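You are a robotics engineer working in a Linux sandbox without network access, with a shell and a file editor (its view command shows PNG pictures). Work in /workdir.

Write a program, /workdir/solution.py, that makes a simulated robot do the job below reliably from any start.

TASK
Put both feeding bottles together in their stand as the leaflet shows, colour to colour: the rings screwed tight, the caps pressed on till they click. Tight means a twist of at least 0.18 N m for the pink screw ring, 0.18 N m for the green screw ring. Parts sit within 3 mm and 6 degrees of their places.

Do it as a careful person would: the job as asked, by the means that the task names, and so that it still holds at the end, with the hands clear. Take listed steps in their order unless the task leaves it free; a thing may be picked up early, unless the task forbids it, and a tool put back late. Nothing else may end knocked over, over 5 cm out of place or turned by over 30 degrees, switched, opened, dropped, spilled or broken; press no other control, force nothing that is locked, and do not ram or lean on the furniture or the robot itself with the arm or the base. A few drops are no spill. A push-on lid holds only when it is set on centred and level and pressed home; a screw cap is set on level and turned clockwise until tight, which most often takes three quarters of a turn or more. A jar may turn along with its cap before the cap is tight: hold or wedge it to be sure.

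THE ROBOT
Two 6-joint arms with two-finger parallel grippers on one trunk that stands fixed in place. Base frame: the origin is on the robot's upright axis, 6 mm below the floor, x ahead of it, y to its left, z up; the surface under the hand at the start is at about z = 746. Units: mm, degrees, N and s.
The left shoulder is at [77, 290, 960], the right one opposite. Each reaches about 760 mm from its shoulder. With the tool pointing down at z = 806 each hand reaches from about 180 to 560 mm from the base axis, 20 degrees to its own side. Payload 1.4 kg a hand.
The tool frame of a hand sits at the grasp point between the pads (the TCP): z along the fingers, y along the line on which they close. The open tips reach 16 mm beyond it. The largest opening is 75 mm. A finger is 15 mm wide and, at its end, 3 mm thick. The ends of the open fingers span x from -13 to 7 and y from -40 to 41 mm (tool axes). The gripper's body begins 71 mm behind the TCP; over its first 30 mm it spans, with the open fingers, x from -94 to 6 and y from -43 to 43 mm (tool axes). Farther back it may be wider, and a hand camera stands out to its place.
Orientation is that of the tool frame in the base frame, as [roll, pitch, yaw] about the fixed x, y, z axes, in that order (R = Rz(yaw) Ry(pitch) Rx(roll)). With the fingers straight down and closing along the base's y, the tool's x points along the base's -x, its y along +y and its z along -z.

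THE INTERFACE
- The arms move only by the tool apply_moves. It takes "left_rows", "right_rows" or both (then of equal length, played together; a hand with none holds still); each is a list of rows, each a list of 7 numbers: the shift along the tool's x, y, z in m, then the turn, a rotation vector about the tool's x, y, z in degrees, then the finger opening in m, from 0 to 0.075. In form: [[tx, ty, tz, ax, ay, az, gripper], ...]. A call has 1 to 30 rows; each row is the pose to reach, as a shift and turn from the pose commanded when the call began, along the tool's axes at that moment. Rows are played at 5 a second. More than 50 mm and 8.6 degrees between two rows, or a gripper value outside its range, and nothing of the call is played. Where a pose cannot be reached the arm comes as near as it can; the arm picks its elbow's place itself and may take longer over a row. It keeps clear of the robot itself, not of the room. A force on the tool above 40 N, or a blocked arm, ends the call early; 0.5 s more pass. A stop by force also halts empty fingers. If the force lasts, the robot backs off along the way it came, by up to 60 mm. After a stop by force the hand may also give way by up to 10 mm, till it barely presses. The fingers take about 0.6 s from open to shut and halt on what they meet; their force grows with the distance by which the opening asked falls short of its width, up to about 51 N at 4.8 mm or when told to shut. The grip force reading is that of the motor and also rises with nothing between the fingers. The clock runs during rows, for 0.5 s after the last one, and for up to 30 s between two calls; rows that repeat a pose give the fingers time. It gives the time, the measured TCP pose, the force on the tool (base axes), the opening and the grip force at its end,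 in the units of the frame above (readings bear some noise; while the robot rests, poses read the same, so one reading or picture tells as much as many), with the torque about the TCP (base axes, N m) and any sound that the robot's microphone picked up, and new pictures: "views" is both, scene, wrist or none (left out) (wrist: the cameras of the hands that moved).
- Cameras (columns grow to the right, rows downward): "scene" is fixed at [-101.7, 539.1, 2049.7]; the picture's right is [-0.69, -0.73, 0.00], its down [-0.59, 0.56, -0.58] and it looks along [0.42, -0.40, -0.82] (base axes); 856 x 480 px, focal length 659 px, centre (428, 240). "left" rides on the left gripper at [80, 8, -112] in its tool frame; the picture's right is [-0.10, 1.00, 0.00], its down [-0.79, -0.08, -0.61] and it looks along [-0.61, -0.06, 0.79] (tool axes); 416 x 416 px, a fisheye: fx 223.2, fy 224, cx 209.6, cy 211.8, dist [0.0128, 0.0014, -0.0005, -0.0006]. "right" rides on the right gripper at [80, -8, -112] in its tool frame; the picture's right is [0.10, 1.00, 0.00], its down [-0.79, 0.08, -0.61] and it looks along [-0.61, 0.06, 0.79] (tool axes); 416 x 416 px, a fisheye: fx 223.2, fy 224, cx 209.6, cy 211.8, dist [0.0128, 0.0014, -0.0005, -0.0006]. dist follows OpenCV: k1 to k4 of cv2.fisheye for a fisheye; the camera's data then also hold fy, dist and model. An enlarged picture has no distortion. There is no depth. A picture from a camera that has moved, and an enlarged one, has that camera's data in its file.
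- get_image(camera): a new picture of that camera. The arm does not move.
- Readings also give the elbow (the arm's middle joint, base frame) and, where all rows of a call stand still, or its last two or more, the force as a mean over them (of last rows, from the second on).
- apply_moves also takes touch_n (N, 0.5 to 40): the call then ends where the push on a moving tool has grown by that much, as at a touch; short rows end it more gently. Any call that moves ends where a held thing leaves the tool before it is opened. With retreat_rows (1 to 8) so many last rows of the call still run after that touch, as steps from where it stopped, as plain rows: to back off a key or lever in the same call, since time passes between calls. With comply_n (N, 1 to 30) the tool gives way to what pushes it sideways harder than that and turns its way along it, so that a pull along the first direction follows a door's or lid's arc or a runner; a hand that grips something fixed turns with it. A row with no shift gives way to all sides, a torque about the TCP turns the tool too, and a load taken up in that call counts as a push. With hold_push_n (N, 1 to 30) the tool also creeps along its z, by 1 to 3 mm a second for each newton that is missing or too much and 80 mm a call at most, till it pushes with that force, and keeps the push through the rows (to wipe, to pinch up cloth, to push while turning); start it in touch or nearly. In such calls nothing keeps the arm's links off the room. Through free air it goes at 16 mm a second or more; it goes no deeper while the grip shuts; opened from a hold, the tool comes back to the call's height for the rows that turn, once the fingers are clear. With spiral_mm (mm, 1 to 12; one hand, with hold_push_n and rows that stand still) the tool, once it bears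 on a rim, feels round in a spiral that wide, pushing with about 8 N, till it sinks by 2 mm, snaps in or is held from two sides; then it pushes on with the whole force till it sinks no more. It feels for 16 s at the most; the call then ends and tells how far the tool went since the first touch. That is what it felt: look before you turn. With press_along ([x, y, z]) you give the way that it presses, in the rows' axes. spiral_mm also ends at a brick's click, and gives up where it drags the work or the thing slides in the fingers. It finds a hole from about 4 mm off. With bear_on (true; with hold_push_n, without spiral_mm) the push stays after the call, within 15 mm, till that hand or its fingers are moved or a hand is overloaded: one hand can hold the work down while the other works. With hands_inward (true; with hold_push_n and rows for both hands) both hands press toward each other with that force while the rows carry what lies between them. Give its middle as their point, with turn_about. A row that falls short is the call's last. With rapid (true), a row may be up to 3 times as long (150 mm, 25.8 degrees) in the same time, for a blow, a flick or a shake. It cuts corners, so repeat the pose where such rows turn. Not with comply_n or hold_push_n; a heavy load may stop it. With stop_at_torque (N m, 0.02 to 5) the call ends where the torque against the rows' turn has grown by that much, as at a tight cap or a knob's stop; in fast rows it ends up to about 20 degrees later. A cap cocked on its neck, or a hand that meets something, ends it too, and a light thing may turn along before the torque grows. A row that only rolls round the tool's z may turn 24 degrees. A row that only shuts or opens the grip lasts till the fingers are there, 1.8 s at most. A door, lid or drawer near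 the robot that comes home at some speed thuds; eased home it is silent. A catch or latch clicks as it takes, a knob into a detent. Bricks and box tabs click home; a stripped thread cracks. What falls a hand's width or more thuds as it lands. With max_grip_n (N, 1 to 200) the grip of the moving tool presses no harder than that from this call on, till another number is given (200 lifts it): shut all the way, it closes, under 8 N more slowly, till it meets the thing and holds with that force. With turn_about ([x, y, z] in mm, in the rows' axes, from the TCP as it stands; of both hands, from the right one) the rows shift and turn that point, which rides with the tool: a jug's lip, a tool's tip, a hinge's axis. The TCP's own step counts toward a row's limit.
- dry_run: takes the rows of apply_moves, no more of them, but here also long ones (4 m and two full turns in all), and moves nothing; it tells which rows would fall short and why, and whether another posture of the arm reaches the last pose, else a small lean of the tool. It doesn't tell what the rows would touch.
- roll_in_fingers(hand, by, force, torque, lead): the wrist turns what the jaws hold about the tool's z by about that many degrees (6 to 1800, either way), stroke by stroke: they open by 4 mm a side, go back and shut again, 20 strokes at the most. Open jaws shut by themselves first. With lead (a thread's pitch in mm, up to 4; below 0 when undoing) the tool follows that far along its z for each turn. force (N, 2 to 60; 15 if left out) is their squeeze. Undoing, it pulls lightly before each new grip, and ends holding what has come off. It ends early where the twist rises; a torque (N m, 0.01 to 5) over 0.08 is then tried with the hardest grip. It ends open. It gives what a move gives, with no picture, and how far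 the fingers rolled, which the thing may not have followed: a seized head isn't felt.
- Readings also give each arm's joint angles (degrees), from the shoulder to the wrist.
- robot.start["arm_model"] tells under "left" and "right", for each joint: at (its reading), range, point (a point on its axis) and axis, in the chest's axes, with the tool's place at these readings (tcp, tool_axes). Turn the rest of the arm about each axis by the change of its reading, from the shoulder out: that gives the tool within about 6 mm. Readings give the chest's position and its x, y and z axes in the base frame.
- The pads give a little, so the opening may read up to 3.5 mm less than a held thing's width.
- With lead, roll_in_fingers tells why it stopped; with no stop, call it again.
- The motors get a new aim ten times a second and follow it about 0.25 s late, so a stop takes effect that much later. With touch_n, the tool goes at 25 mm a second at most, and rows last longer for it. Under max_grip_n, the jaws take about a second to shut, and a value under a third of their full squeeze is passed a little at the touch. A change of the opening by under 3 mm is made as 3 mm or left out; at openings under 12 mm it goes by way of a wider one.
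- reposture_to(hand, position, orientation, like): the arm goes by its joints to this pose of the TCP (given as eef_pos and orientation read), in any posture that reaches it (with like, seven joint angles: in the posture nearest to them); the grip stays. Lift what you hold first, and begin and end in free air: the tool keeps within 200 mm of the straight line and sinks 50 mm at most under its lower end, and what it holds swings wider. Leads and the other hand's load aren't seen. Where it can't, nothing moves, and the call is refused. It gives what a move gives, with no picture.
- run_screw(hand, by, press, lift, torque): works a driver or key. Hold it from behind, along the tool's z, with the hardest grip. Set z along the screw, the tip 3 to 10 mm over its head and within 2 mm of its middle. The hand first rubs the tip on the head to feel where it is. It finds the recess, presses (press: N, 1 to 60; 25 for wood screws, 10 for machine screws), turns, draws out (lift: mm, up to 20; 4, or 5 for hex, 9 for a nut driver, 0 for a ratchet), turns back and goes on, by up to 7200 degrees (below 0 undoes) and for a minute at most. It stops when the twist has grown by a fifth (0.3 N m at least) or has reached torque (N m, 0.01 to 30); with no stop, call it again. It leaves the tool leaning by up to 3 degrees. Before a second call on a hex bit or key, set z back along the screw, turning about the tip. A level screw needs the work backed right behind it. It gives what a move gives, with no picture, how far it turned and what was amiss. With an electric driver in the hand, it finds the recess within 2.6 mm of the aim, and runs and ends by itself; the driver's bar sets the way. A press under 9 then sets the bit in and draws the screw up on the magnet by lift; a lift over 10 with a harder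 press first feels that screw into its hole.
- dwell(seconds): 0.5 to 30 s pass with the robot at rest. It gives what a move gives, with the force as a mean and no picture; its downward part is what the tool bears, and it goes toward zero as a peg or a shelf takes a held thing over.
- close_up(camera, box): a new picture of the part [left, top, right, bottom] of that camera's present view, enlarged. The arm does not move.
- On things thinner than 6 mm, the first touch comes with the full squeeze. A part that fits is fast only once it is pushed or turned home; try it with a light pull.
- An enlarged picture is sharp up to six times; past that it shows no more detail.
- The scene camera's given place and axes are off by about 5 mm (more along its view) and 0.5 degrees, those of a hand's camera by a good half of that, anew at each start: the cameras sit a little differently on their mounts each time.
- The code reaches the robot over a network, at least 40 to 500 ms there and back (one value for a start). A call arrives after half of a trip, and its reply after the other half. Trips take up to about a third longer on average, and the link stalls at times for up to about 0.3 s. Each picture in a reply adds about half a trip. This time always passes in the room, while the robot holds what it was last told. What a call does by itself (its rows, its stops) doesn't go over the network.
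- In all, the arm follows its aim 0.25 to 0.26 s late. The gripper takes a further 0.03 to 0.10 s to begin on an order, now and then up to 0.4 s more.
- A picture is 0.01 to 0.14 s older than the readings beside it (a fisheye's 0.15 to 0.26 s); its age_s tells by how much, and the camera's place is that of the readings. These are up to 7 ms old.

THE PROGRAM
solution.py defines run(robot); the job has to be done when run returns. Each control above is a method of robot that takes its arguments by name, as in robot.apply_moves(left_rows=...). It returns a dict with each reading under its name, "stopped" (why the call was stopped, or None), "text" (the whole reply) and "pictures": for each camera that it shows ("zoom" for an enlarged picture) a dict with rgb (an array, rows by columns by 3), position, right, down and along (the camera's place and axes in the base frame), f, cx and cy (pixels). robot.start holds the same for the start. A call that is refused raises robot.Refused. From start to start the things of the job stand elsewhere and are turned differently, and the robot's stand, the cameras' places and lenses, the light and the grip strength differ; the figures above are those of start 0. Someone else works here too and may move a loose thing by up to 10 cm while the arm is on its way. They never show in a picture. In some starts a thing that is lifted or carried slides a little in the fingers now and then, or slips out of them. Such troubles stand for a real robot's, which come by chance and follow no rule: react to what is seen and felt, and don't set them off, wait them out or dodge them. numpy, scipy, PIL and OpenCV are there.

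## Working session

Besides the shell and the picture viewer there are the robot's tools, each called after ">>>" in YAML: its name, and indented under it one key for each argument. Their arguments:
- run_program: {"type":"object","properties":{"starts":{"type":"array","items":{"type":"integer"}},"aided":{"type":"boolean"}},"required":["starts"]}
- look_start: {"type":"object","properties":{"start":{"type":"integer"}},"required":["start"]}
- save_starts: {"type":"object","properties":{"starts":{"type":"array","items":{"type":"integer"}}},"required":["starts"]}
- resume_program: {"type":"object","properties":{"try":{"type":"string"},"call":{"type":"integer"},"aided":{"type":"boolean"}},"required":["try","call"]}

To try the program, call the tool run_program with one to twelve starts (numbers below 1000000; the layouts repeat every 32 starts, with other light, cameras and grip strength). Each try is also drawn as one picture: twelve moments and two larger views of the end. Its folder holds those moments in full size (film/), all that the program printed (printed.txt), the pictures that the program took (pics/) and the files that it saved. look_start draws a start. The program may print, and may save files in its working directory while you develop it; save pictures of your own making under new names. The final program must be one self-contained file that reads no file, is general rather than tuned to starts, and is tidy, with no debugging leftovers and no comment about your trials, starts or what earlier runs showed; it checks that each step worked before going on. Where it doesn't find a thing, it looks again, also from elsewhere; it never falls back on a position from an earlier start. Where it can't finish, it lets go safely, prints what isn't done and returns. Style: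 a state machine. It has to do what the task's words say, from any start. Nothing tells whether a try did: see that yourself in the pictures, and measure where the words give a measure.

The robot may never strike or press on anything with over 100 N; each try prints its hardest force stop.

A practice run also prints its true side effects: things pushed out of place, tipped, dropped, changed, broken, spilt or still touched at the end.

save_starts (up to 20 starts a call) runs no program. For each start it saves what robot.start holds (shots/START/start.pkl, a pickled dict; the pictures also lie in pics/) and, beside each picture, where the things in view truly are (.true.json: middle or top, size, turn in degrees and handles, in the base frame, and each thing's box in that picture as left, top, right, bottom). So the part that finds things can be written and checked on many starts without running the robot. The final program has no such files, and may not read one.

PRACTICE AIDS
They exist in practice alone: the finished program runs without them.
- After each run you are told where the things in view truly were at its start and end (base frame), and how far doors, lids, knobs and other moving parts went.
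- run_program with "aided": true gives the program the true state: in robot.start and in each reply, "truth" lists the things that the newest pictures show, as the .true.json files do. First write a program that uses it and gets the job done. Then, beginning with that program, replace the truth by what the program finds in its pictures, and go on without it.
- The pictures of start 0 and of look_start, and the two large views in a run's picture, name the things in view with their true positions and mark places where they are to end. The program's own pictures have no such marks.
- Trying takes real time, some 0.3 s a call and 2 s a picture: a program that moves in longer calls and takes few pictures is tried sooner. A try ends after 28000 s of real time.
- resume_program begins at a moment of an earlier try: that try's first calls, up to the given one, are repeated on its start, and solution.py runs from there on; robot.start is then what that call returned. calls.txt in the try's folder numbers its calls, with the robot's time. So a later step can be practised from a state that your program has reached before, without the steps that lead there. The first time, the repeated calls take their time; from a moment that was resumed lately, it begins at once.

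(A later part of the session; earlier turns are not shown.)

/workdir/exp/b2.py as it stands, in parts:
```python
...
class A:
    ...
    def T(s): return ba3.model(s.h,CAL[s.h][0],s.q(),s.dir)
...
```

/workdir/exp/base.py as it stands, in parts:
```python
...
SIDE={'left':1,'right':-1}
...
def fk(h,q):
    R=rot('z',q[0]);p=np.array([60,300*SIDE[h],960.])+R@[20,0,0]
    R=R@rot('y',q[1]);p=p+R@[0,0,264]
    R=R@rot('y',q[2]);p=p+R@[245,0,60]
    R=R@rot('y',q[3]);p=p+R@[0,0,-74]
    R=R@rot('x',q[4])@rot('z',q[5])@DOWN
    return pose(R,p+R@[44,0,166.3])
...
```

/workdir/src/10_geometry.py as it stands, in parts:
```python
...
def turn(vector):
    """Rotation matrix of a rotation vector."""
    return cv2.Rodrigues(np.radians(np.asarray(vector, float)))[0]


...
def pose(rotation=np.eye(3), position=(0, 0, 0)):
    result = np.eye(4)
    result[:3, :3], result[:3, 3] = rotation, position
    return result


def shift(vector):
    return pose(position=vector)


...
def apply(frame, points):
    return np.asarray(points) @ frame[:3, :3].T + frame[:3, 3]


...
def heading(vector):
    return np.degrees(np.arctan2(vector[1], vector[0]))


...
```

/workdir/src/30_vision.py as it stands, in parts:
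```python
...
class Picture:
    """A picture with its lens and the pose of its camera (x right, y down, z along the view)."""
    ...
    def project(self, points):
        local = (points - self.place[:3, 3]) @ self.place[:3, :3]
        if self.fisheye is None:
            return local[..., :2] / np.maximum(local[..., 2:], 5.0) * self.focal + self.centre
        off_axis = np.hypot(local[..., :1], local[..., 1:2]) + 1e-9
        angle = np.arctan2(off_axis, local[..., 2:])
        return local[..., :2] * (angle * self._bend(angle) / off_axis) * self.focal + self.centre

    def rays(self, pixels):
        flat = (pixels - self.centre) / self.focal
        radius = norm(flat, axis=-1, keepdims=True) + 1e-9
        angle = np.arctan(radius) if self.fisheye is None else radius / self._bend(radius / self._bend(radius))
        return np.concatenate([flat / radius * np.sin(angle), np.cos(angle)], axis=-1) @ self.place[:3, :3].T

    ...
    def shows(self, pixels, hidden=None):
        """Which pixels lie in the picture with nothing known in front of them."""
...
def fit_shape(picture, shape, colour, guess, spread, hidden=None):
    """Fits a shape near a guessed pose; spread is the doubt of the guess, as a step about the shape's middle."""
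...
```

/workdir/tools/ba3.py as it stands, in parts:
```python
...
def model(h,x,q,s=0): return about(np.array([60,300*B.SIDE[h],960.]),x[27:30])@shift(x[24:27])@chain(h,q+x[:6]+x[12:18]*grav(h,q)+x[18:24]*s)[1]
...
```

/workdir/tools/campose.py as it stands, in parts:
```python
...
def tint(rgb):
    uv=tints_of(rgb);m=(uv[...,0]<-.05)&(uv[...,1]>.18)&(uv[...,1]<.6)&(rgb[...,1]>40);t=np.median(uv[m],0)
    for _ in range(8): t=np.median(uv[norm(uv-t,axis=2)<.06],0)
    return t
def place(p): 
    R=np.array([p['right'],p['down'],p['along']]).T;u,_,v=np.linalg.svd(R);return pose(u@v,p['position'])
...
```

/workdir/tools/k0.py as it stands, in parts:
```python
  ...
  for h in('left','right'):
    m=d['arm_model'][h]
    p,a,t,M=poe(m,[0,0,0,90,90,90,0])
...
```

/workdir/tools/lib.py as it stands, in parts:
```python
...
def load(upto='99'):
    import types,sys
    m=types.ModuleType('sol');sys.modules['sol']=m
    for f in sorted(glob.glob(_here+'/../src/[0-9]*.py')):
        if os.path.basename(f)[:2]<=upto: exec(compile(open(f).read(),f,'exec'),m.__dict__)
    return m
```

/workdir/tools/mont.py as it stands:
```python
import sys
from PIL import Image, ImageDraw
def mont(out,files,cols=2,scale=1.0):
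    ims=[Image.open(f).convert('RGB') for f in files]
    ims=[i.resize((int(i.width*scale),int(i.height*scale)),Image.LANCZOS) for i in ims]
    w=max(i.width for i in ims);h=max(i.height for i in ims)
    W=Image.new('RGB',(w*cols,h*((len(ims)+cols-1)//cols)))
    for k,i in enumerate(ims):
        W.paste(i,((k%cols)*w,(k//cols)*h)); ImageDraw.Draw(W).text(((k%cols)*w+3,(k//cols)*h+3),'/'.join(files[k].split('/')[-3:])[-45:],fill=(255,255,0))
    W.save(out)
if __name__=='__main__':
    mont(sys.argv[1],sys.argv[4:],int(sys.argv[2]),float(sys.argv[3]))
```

View /workdir/view/a.png

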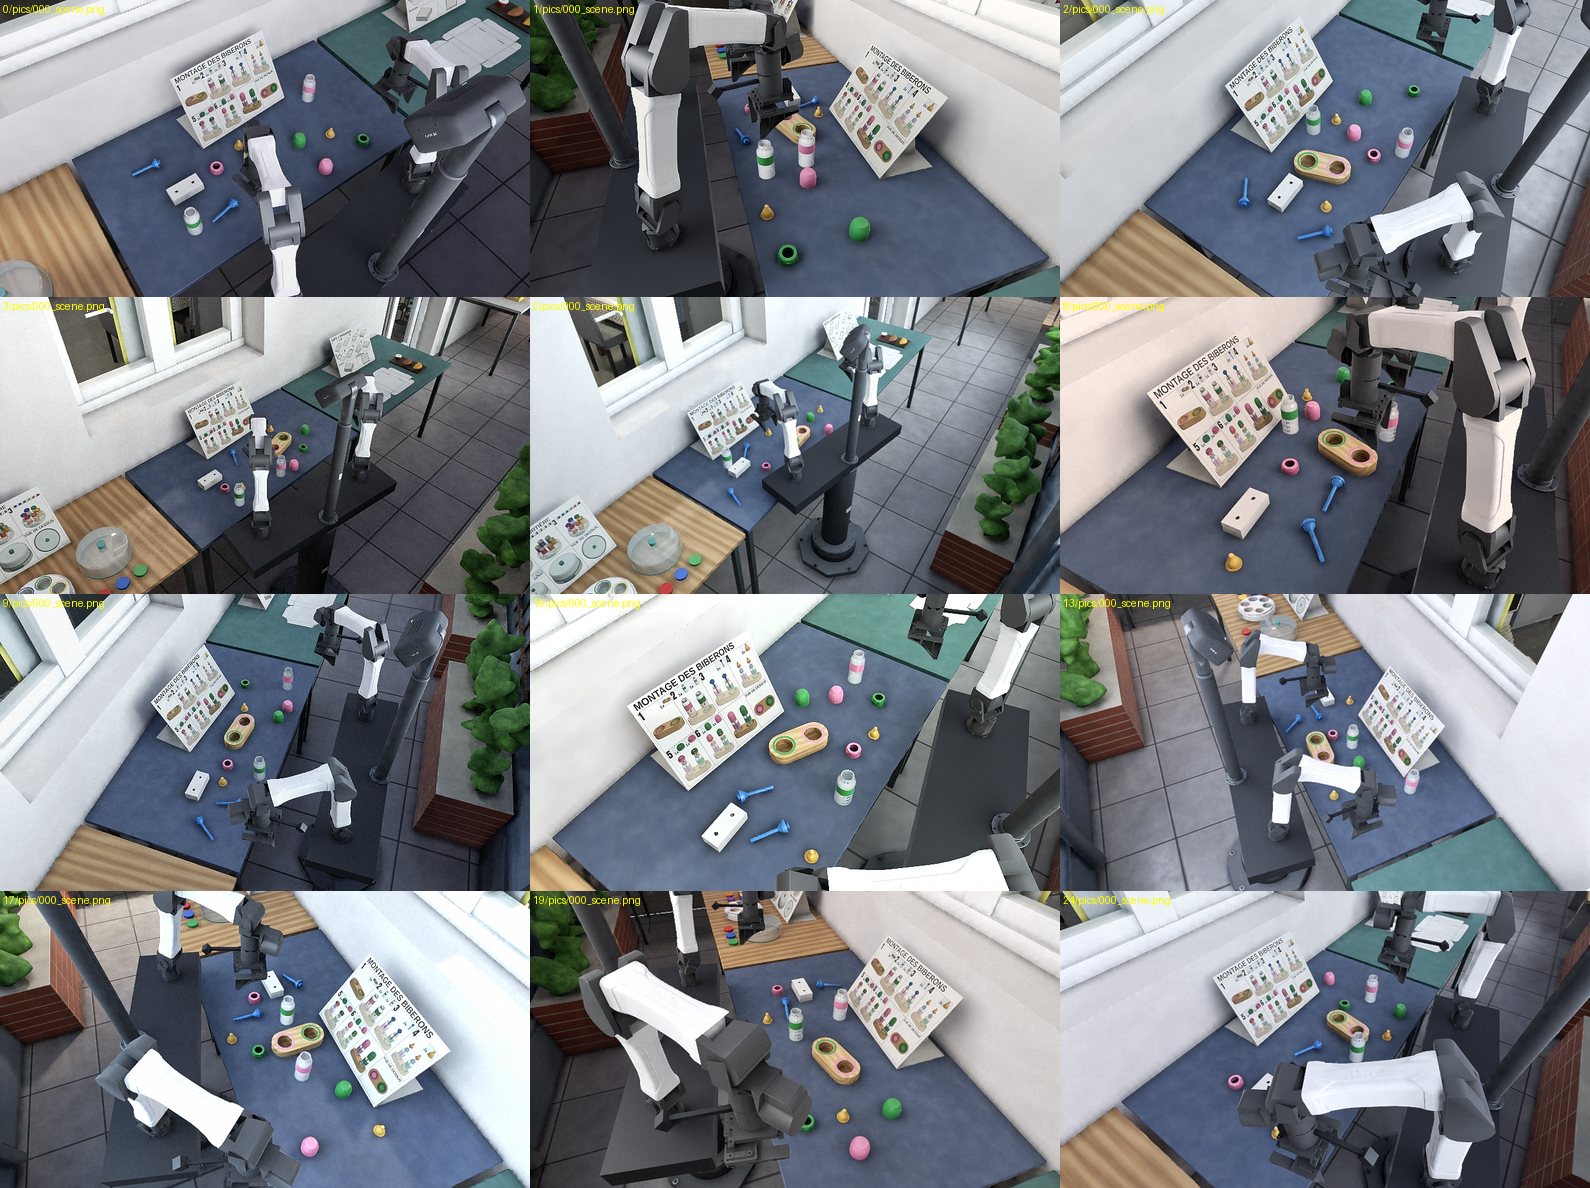

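```bash
cd /workdir && export OMP_NUM_THREADS=1 OPENBLAS_NUM_THREADS=1 && cat > tools/layouts.py <<'E'
import sys,json;sys.path.insert(0,'tools')
from campose import *
out={}
for s in range(32):
    st=pickle.load(open(f'shots/{s}/start.pkl','rb'));T={}
    for c in ('scene','left','right'):
        d=json.load(open(f'shots/{s}/pics/000_{c}.true.json'));d=d['things'] if isinstance(d,dict) else d
        for t in d: T[t['name'],tuple(t['centre'])]=t
    pics=[Picture(p,place(p),tint(p['rgb'])) for p in st['pictures'].values()];line=[]
    for t in T.values():
        c=np.array(t['centre']);k=t['name'].split()[-1];sh=min(([60,300],[60,-300]),key=lambda b:norm(c[:2]-b));r=norm(c[:2]-sh)
        if k=='tube':
            f=max((fit_shape(pic,SHAPES[k],'blue',pose(turn(Z*a)@turn(Y*82.3),c)@shift(-56*Z),[14,14,14,3,3,12]) for pic in pics if pic.shows(pic.project(c)) for a in range(0,360,20)),key=lambda f:f.support*f.seen)
            t['head']=heading(f.pose[:3,2])
            if r>480: line.append('tube r%d rel %d (%.2f, yaw %d head %d)'%(r,(t['head']-heading(c[:2]-sh)+180)%360-180,f.support*f.seen,t['yaw'],t['head']))
        elif k in SHAPES and r>590: line.append('%s %d'%(k,r))
    print(s,len(T),*line);out[s]=list(T.values())
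pickle.dump(out,open('shots/layouts.pkl','wb'))
E
python3 tools/layouts.py; python3 - <<'E'
import sys;sys.path.insert(0,'/workdir/tools')
from ba3 import *
C=[(h,pickle.load(open(f'/workdir/runs/007_start{s}/cal.pkl','rb'))[h]) for s in (4,7,12,15) for h in ('left','right')]
def res(p):
    return np.concatenate([(model(h,x,q:=np.r_[p[0]*B.SIDE[h],p[1],p[2],-p[1]-p[2],0,p[3]*B.SIDE[h]])-B.fk(h,q))[:3,3]-[p[4],p[5]*B.SIDE[h],p[6]] for h,(x,M) in C])
s=least_squares(res,[0,20,10,0,0,0,0]);print(s.x,res(s.x).reshape(-1,3).std(0))
for h,(x,M) in C: print(h,x[:6],x[6:12],x[13:17],x[27:])
E
```

```text
0 12 tube r736 rel -107 (0.94, yaw -18 head -107) teat 640 ring 590
1 12 tube r528 rel 8 (0.94, yaw 96 head 6)
2 11 bottle 613 tube r680 rel 117 (0.99, yaw -157 head 114)
3 12 tube r607 rel 4 (0.90, yaw 75 head -16) teat 662 tube r494 rel -5 (0.78, yaw 65 head -41)
4 12 tube r553 rel -140 (0.99, yaw -67 head -157)
5 13
6 12
7 12 tube r505 rel -80 (0.90, yaw 1 head -91) ring 639
8 12 teat 605 bottle 621
9 11 tube r526 rel -44 (0.95, yaw 53 head -35) ring 643
10 11 tube r581 rel 65 (0.94, yaw 125 head 44)
11 12 bottle 653 cap 597
12 12 tube r661 rel -125 (0.99, yaw -53 head -125) ring 622
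13 13 bottle 599
14 12 ring 604
15 12
16 11 tube r574 rel 167 (0.93, yaw -80 head -170) ring 594
17 12 tube r483 rel -59 (0.81, yaw 56 head -56) teat 653
18 13
19 12 bottle 595 tube r579 rel 169 (0.91, yaw -99 head 172) cap 604
20 12 tube r548 rel 0 (0.96, yaw 53 head -31) tube r632 rel -31 (0.95, yaw 57 head -34)
21 13
22 12 teat 642 tube r604 rel 0 (0.98, yaw 85 head -5) cap 609
23 12
24 12 tube r486 rel -121 (0.98, yaw -69 head -155) tube r566 rel -161 (0.99, yaw -37 head -132) ring 674 cap 624
25 11 tube r665 rel -121 (0.99, yaw -41 head -137) ring 649 cap 636
26 13 tube r650 rel 50 (0.95, yaw 165 head 76)
27 12 tube r500 rel 66 (0.97, yaw 139 head 45) cap 608
28 11 bottle 659 bottle 673 tube r558 rel -62 (0.87, yaw 10 head -77) cap 619
29 13 cap 666
30 12
31 12 tube r505 rel -103 (0.97, yaw 5 head -83) teat 617 teat 604 cap 614
[ -3.3   29.52 -22.08  -1.71  -0.62   0.5    0.19] [0.55 0.26 0.83]
left [ 0.25  0.11 -1.12 -1.   -0.61 -1.13] [ 2.09 -1.81 -4.34  0.02 -0.07 -0.09] [0.03 0.17 0.29 0.32] [ 0.18 -0.55  0.02]
right [-0.24  0.52 -0.86  3.79  0.81 -1.31] [-3.58  0.23  5.41 -0.01  0.05  0.17] [0.02 0.04 0.77 1.25] [-0.37 -0.77 -0.02]
left [-0.19 -0.25  0.73  8.14  0.07  1.51] [ 5.26  2.61 -6.11  0.15  0.02 -0.52] [ 0.07 -0.58  1.44  1.36] [ 0.28 -0.63 -0.01]
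right [-0.42 -0.1  -0.86  4.86  1.53  2.58] [-4.26 -0.25  2.6   0.57  0.18 -0.09] [0.06 0.04 0.6  1.58] [-0.24 -0.8  -0.03]
left [ 0.71 -0.42 -1.23 -0.41 -2.19 -2.99] [ 0.03  0.32 -0.3   0.16 -0.12 -0.2 ] [0.05 0.27 0.47 0.83] [ 0.23 -0.36  0.04]
right [-0.17 -0.21 -0.79  1.42  0.06  1.62] [ 0.32  3.42 -0.18  0.01 -0.11 -0.23] [0.05 0.15 0.63 1.64] [ 0.06 -0.68 -0.01]
left [ 0.51 -0.29 -1.02 -0.54 -1.39  1.14] [-5.49 -0.54  2.63 -0.26  0.31  0.23] [0.05 0.23 0.45 0.82] [ 0.14 -0.46  0.03]
right [-0.43  0.79 -0.69  2.26  1.92 -3.09] [ 2.76  2.26 -7.21 -0.18  0.17  0.09] [ 0.04 -0.01  0.69  0.75] [-0.14 -0.89 -0.03]
```

```bash
cd /workdir && export OMP_NUM_THREADS=1 OPENBLAS_NUM_THREADS=1 && mkdir -p old && cp -r src tools old/ && cat > /tmp/lf.py <<'E'
import sys;sys.path.insert(0,'tools')
from campose import *
L=pickle.load(open('shots/layouts.pkl','rb'));ims=[]
for s in (5,13,18,21,26,29):
    t=[t for t in L[s] if 'leaf' in t['name']][0];print(t)
    p=pickle.load(open(f'shots/{s}/start.pkl','rb'))['pictures']['scene'];pic=Picture(p,place(p),0);im=cv2.resize(p['rgb'][...,::-1],None,fx=1,fy=1)
    z=t['foot_top_z'][0];T=pose(turn(Z*(t['yaw']+90)),[*t['centre'][:2],z])
    def poly(P,c): cv2.polylines(im,[np.int32(pic.project(np.array(P,float))*16)],True,c,1,16,4)
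    poly(apply(T,[[-96,-210,0],[-96,210,0],[40,210,265],[40,-210,265]]),(0,0,255))
    poly([[-130,-400,890],[120,-400,890],[120,400,890],[-130,400,890]],(0,255,255));ims.append(im)
cv2.imwrite('view/a.png',np.vstack([np.hstack(ims[i:i+2]) for i in (0,2,4)]))
E
rm -f view/a.png; python3 /tmp/lf.py
```

```text
{'name': 'leaflet', 'centre': [675.0, 274.0, 879.0], 'size': [420.0, 193.0, 265.0], 'yaw': -82.0, 'tilt': 0, 'foot_top_z': [746.0, 1012.0], 'box': [324, 234, 454, 358]}
{'name': 'leaflet', 'centre': [718.0, 81.0, 873.0], 'size': [420.0, 193.0, 265.0], 'yaw': -82.0, 'tilt': 0, 'foot_top_z': [740.0, 1005.0], 'box': [282, 264, 427, 398]}
{'name': 'leaflet', 'centre': [690.0, 52.0, 868.0], 'size': [420.0, 193.0, 265.0], 'yaw': -101.0, 'tilt': 0, 'foot_top_z': [735.0, 1001.0], 'box': [184, 223, 354, 371]}
{'name': 'leaflet', 'centre': [654.0, 192.0, 865.0], 'size': [420.0, 193.0, 265.0], 'yaw': -79.0, 'tilt': 0, 'foot_top_z': [732.0, 998.0], 'box': [310, 231, 460, 376]}
{'name': 'leaflet', 'centre': [687.0, -318.0, 864.0], 'size': [420.0, 193.0, 265.0], 'yaw': -103.0, 'tilt': 0, 'foot_top_z': [732.0, 997.0], 'box': [108, 221, 302, 360]}
{'name': 'leaflet', 'centre': [712.0, 101.0, 863.0], 'size': [420.0, 193.0, 265.0], 'yaw': -80.0, 'tilt': 0, 'foot_top_z': [730.0, 995.0], 'box': [303, 236, 442, 374]}
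```

View /workdir/view/a.png

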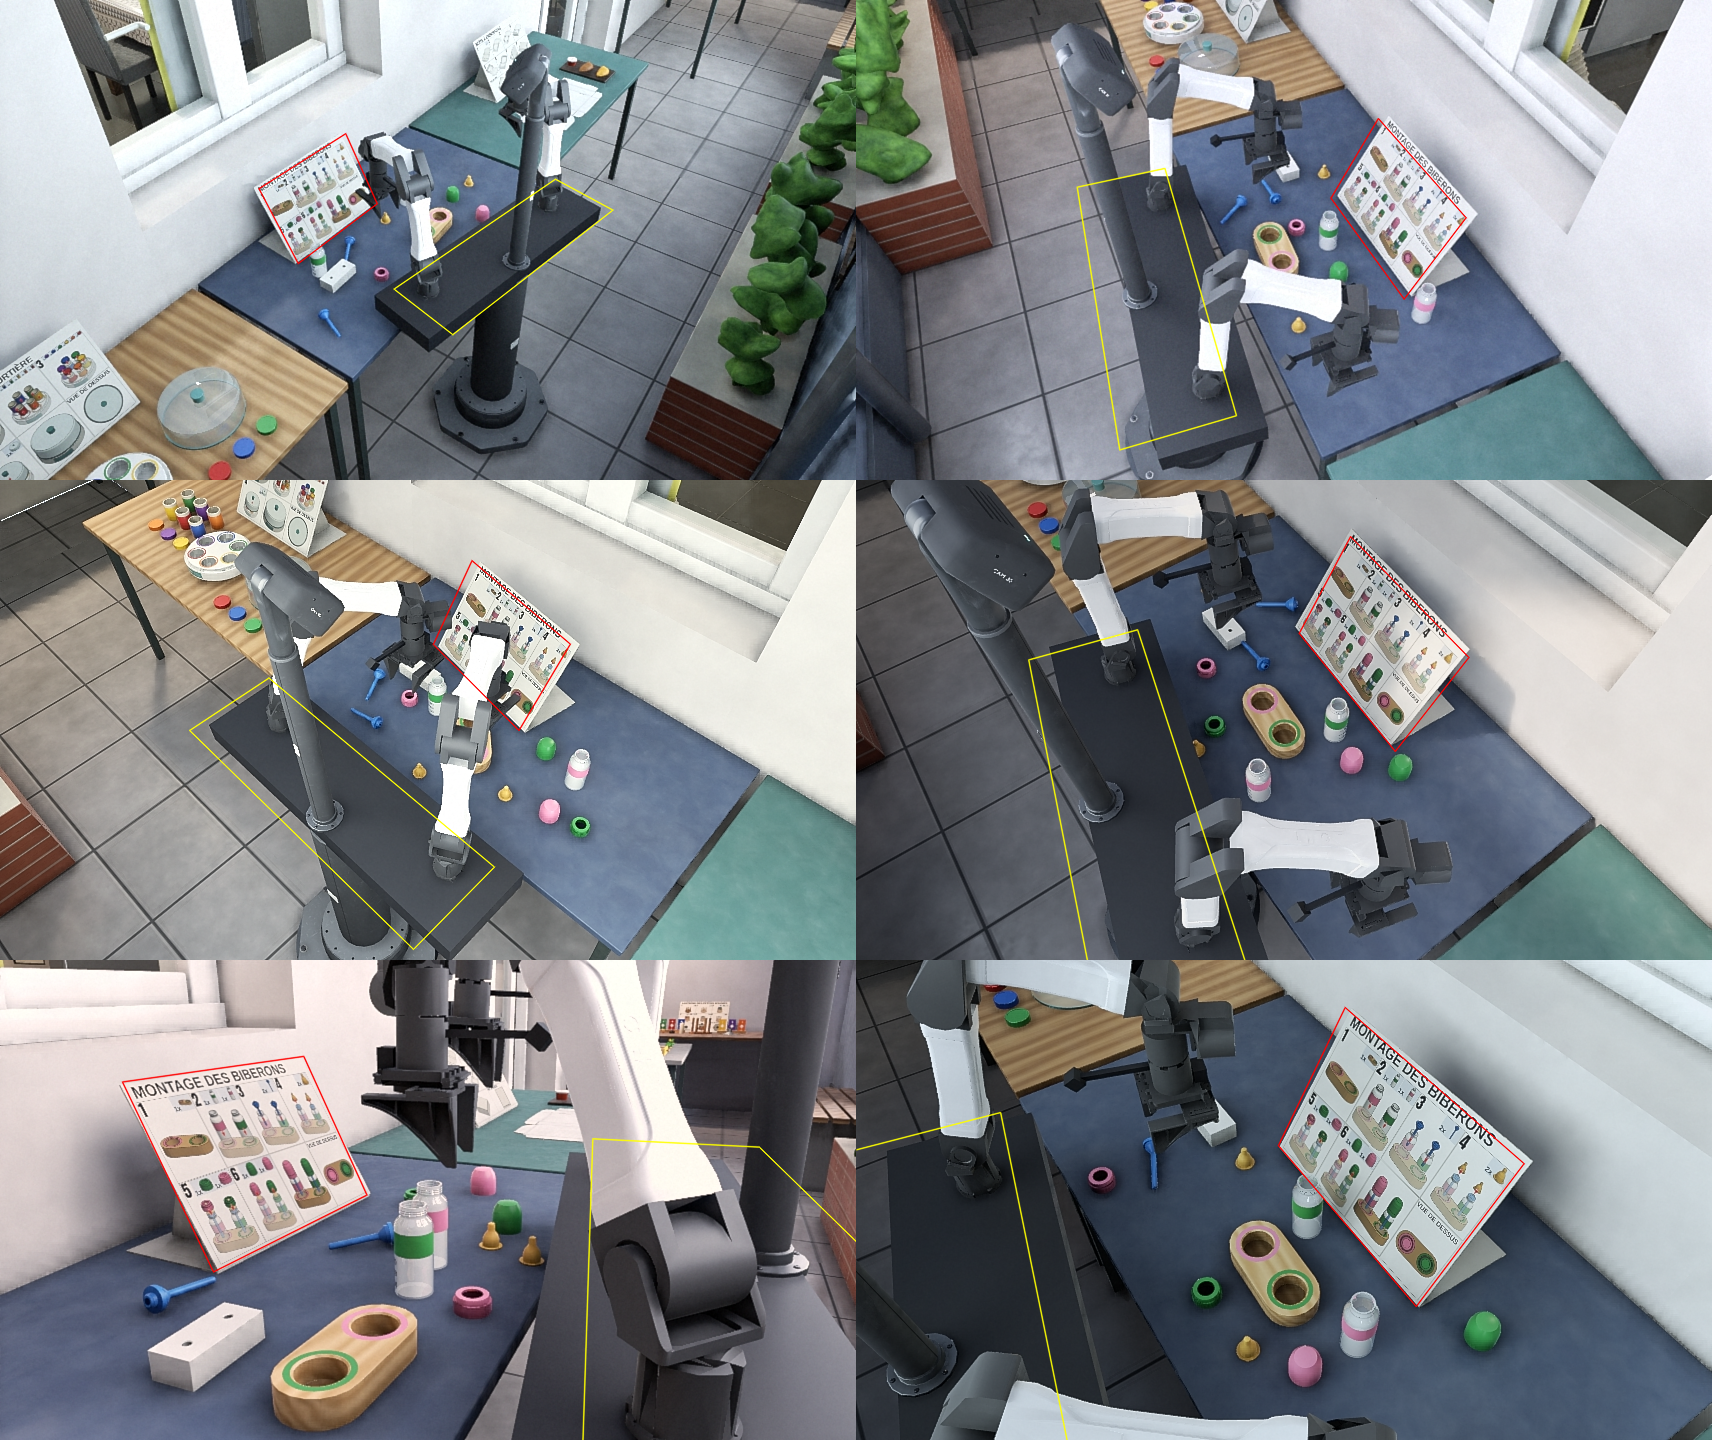

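```bash
cd /workdir && cat > /tmp/sh.py <<'E'
import sys;sys.path.insert(0,'tools')
from campose import *
off={5:(0,0),13:(856,0),18:(0,480),21:(856,480),26:(0,960),29:(856,960)}
def tri(*o):
    A=np.zeros((3,3));b=np.zeros(3)
    for s,u in o:
        p=pickle.load(open(f'shots/{s}/start.pkl','rb'))['pictures']['scene'];pic=Picture(p,place(p),0);d=pic.rays(np.subtract(u,off[s]).astype(float));P=np.eye(3)-np.outer(d,d);A+=P;b+=P@pic.place[:3,3]
    print(np.linalg.solve(A,b))
tri((5,(376,297)),(13,(1183,167)),(21,(1157,620)),(29,(1024,1113)))
tri((5,(432,333)),(18,(208,722)),(21,(1050,647)),(29,(888,1150)))
tri((5,(546,178)),(13,(1265,429)),(18,(521,878)),(26,(572,1152)))
st=pickle.load(open('shots/0/start.pkl','rb'));print(st['text'][-900:]);print([j['range'] for j in st['arm_model']['left']['joints']] if 'joints' in st['arm_model']['left'] else st['arm_model']['left'])
E
python3 /tmp/sh.py; rm -f view/a.png; python3 tools/mont.py view/a.png 4 0.95 shots/{0,3,9,26}/pics/000_left.png shots/{0,3,9,26}/pics/000_right.png
```

```text
[165.8  436.64 849.04]
[-74.32 422.52 863.31]
[ 165.59 -437.14  851.18]
time_s: 0.0
left_eef_pos: [310.1, 118.4, 973.5]
left_orientation: [-178.7, 0.4, 179.1]
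left_wrist_force: [-0.6, -0.5, 0.0]
left_torque: [-0.04, 0.02, -0.01]
left_grip_width: 75.0
left_gripper_force: 0.1
left_joint angles: [31.4, 15.3, 0.0, 88.6, 75.1, 89.1, 30.5]
left_elbow: [136.0, 253.0, 1215.0]
right_eef_pos: [259.0, -462.0, 969.4]
right_orientation: [-179.9, -1.8, 179.1]
right_wrist_force: [0.5, -1.3, 0.0]
right_torque: [-0.01, -0.01, -0.02]
right_grip_width: 75.0
right_gripper_force: 0.2
right_joint angles: [-33.3, 5.8, 0.0, 101.3, 74.5, 91.0, -32.3]
right_elbow: [98.8, -325.0, 1222.9]
chest position: [-0.1, -0.1, 960.0]
chest axes: [[1.0, 0.0004, 0.0], [-0.0004, 1.0, 0.0], [0.0, 0.0, 1.0]]
{'at': [31.42, 15.3, 0.0, 88.56, 75.12, 89.13, 30.45], 'range': [[-148.0, 173.0], [-88.0, 118.0], [0.0, 0.0], [2.0, 175.0], [-88.0, 88.0], [2.0, 178.0], [-118.0, 118.0]], 'point': [[60.0, 300.0, -40.9], [77.1, 289.6, 0.0], [77.1, 289.6, 0.0], [136.5, 253.2, 254.6], [351.8, 121.7, 254.2], [386.6, 100.5, 180.9], [353.2, 120.3, 144.9]], 'axis': [[0.0, 0.0, -1.0], [0.5213, 0.8534, 0.0], [0.0, 0.0, 0.0], [0.5213, 0.8534, 0.0], [0.5213, 0.8534, 0.0], [0.8532, -0.5212, 0.0178], [-0.0073, 0.0223, 0.9997]], 'slides': [False, False, False, False, False, False, False], 'tcp': [310.1, 118.1, 13.6], 'tool_axes': [[-0.9998, 0.0169, -0.0077], [0.0171, 0.9996, -0.0222], [0.0073, -0.0223, -0.9997]]}
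```

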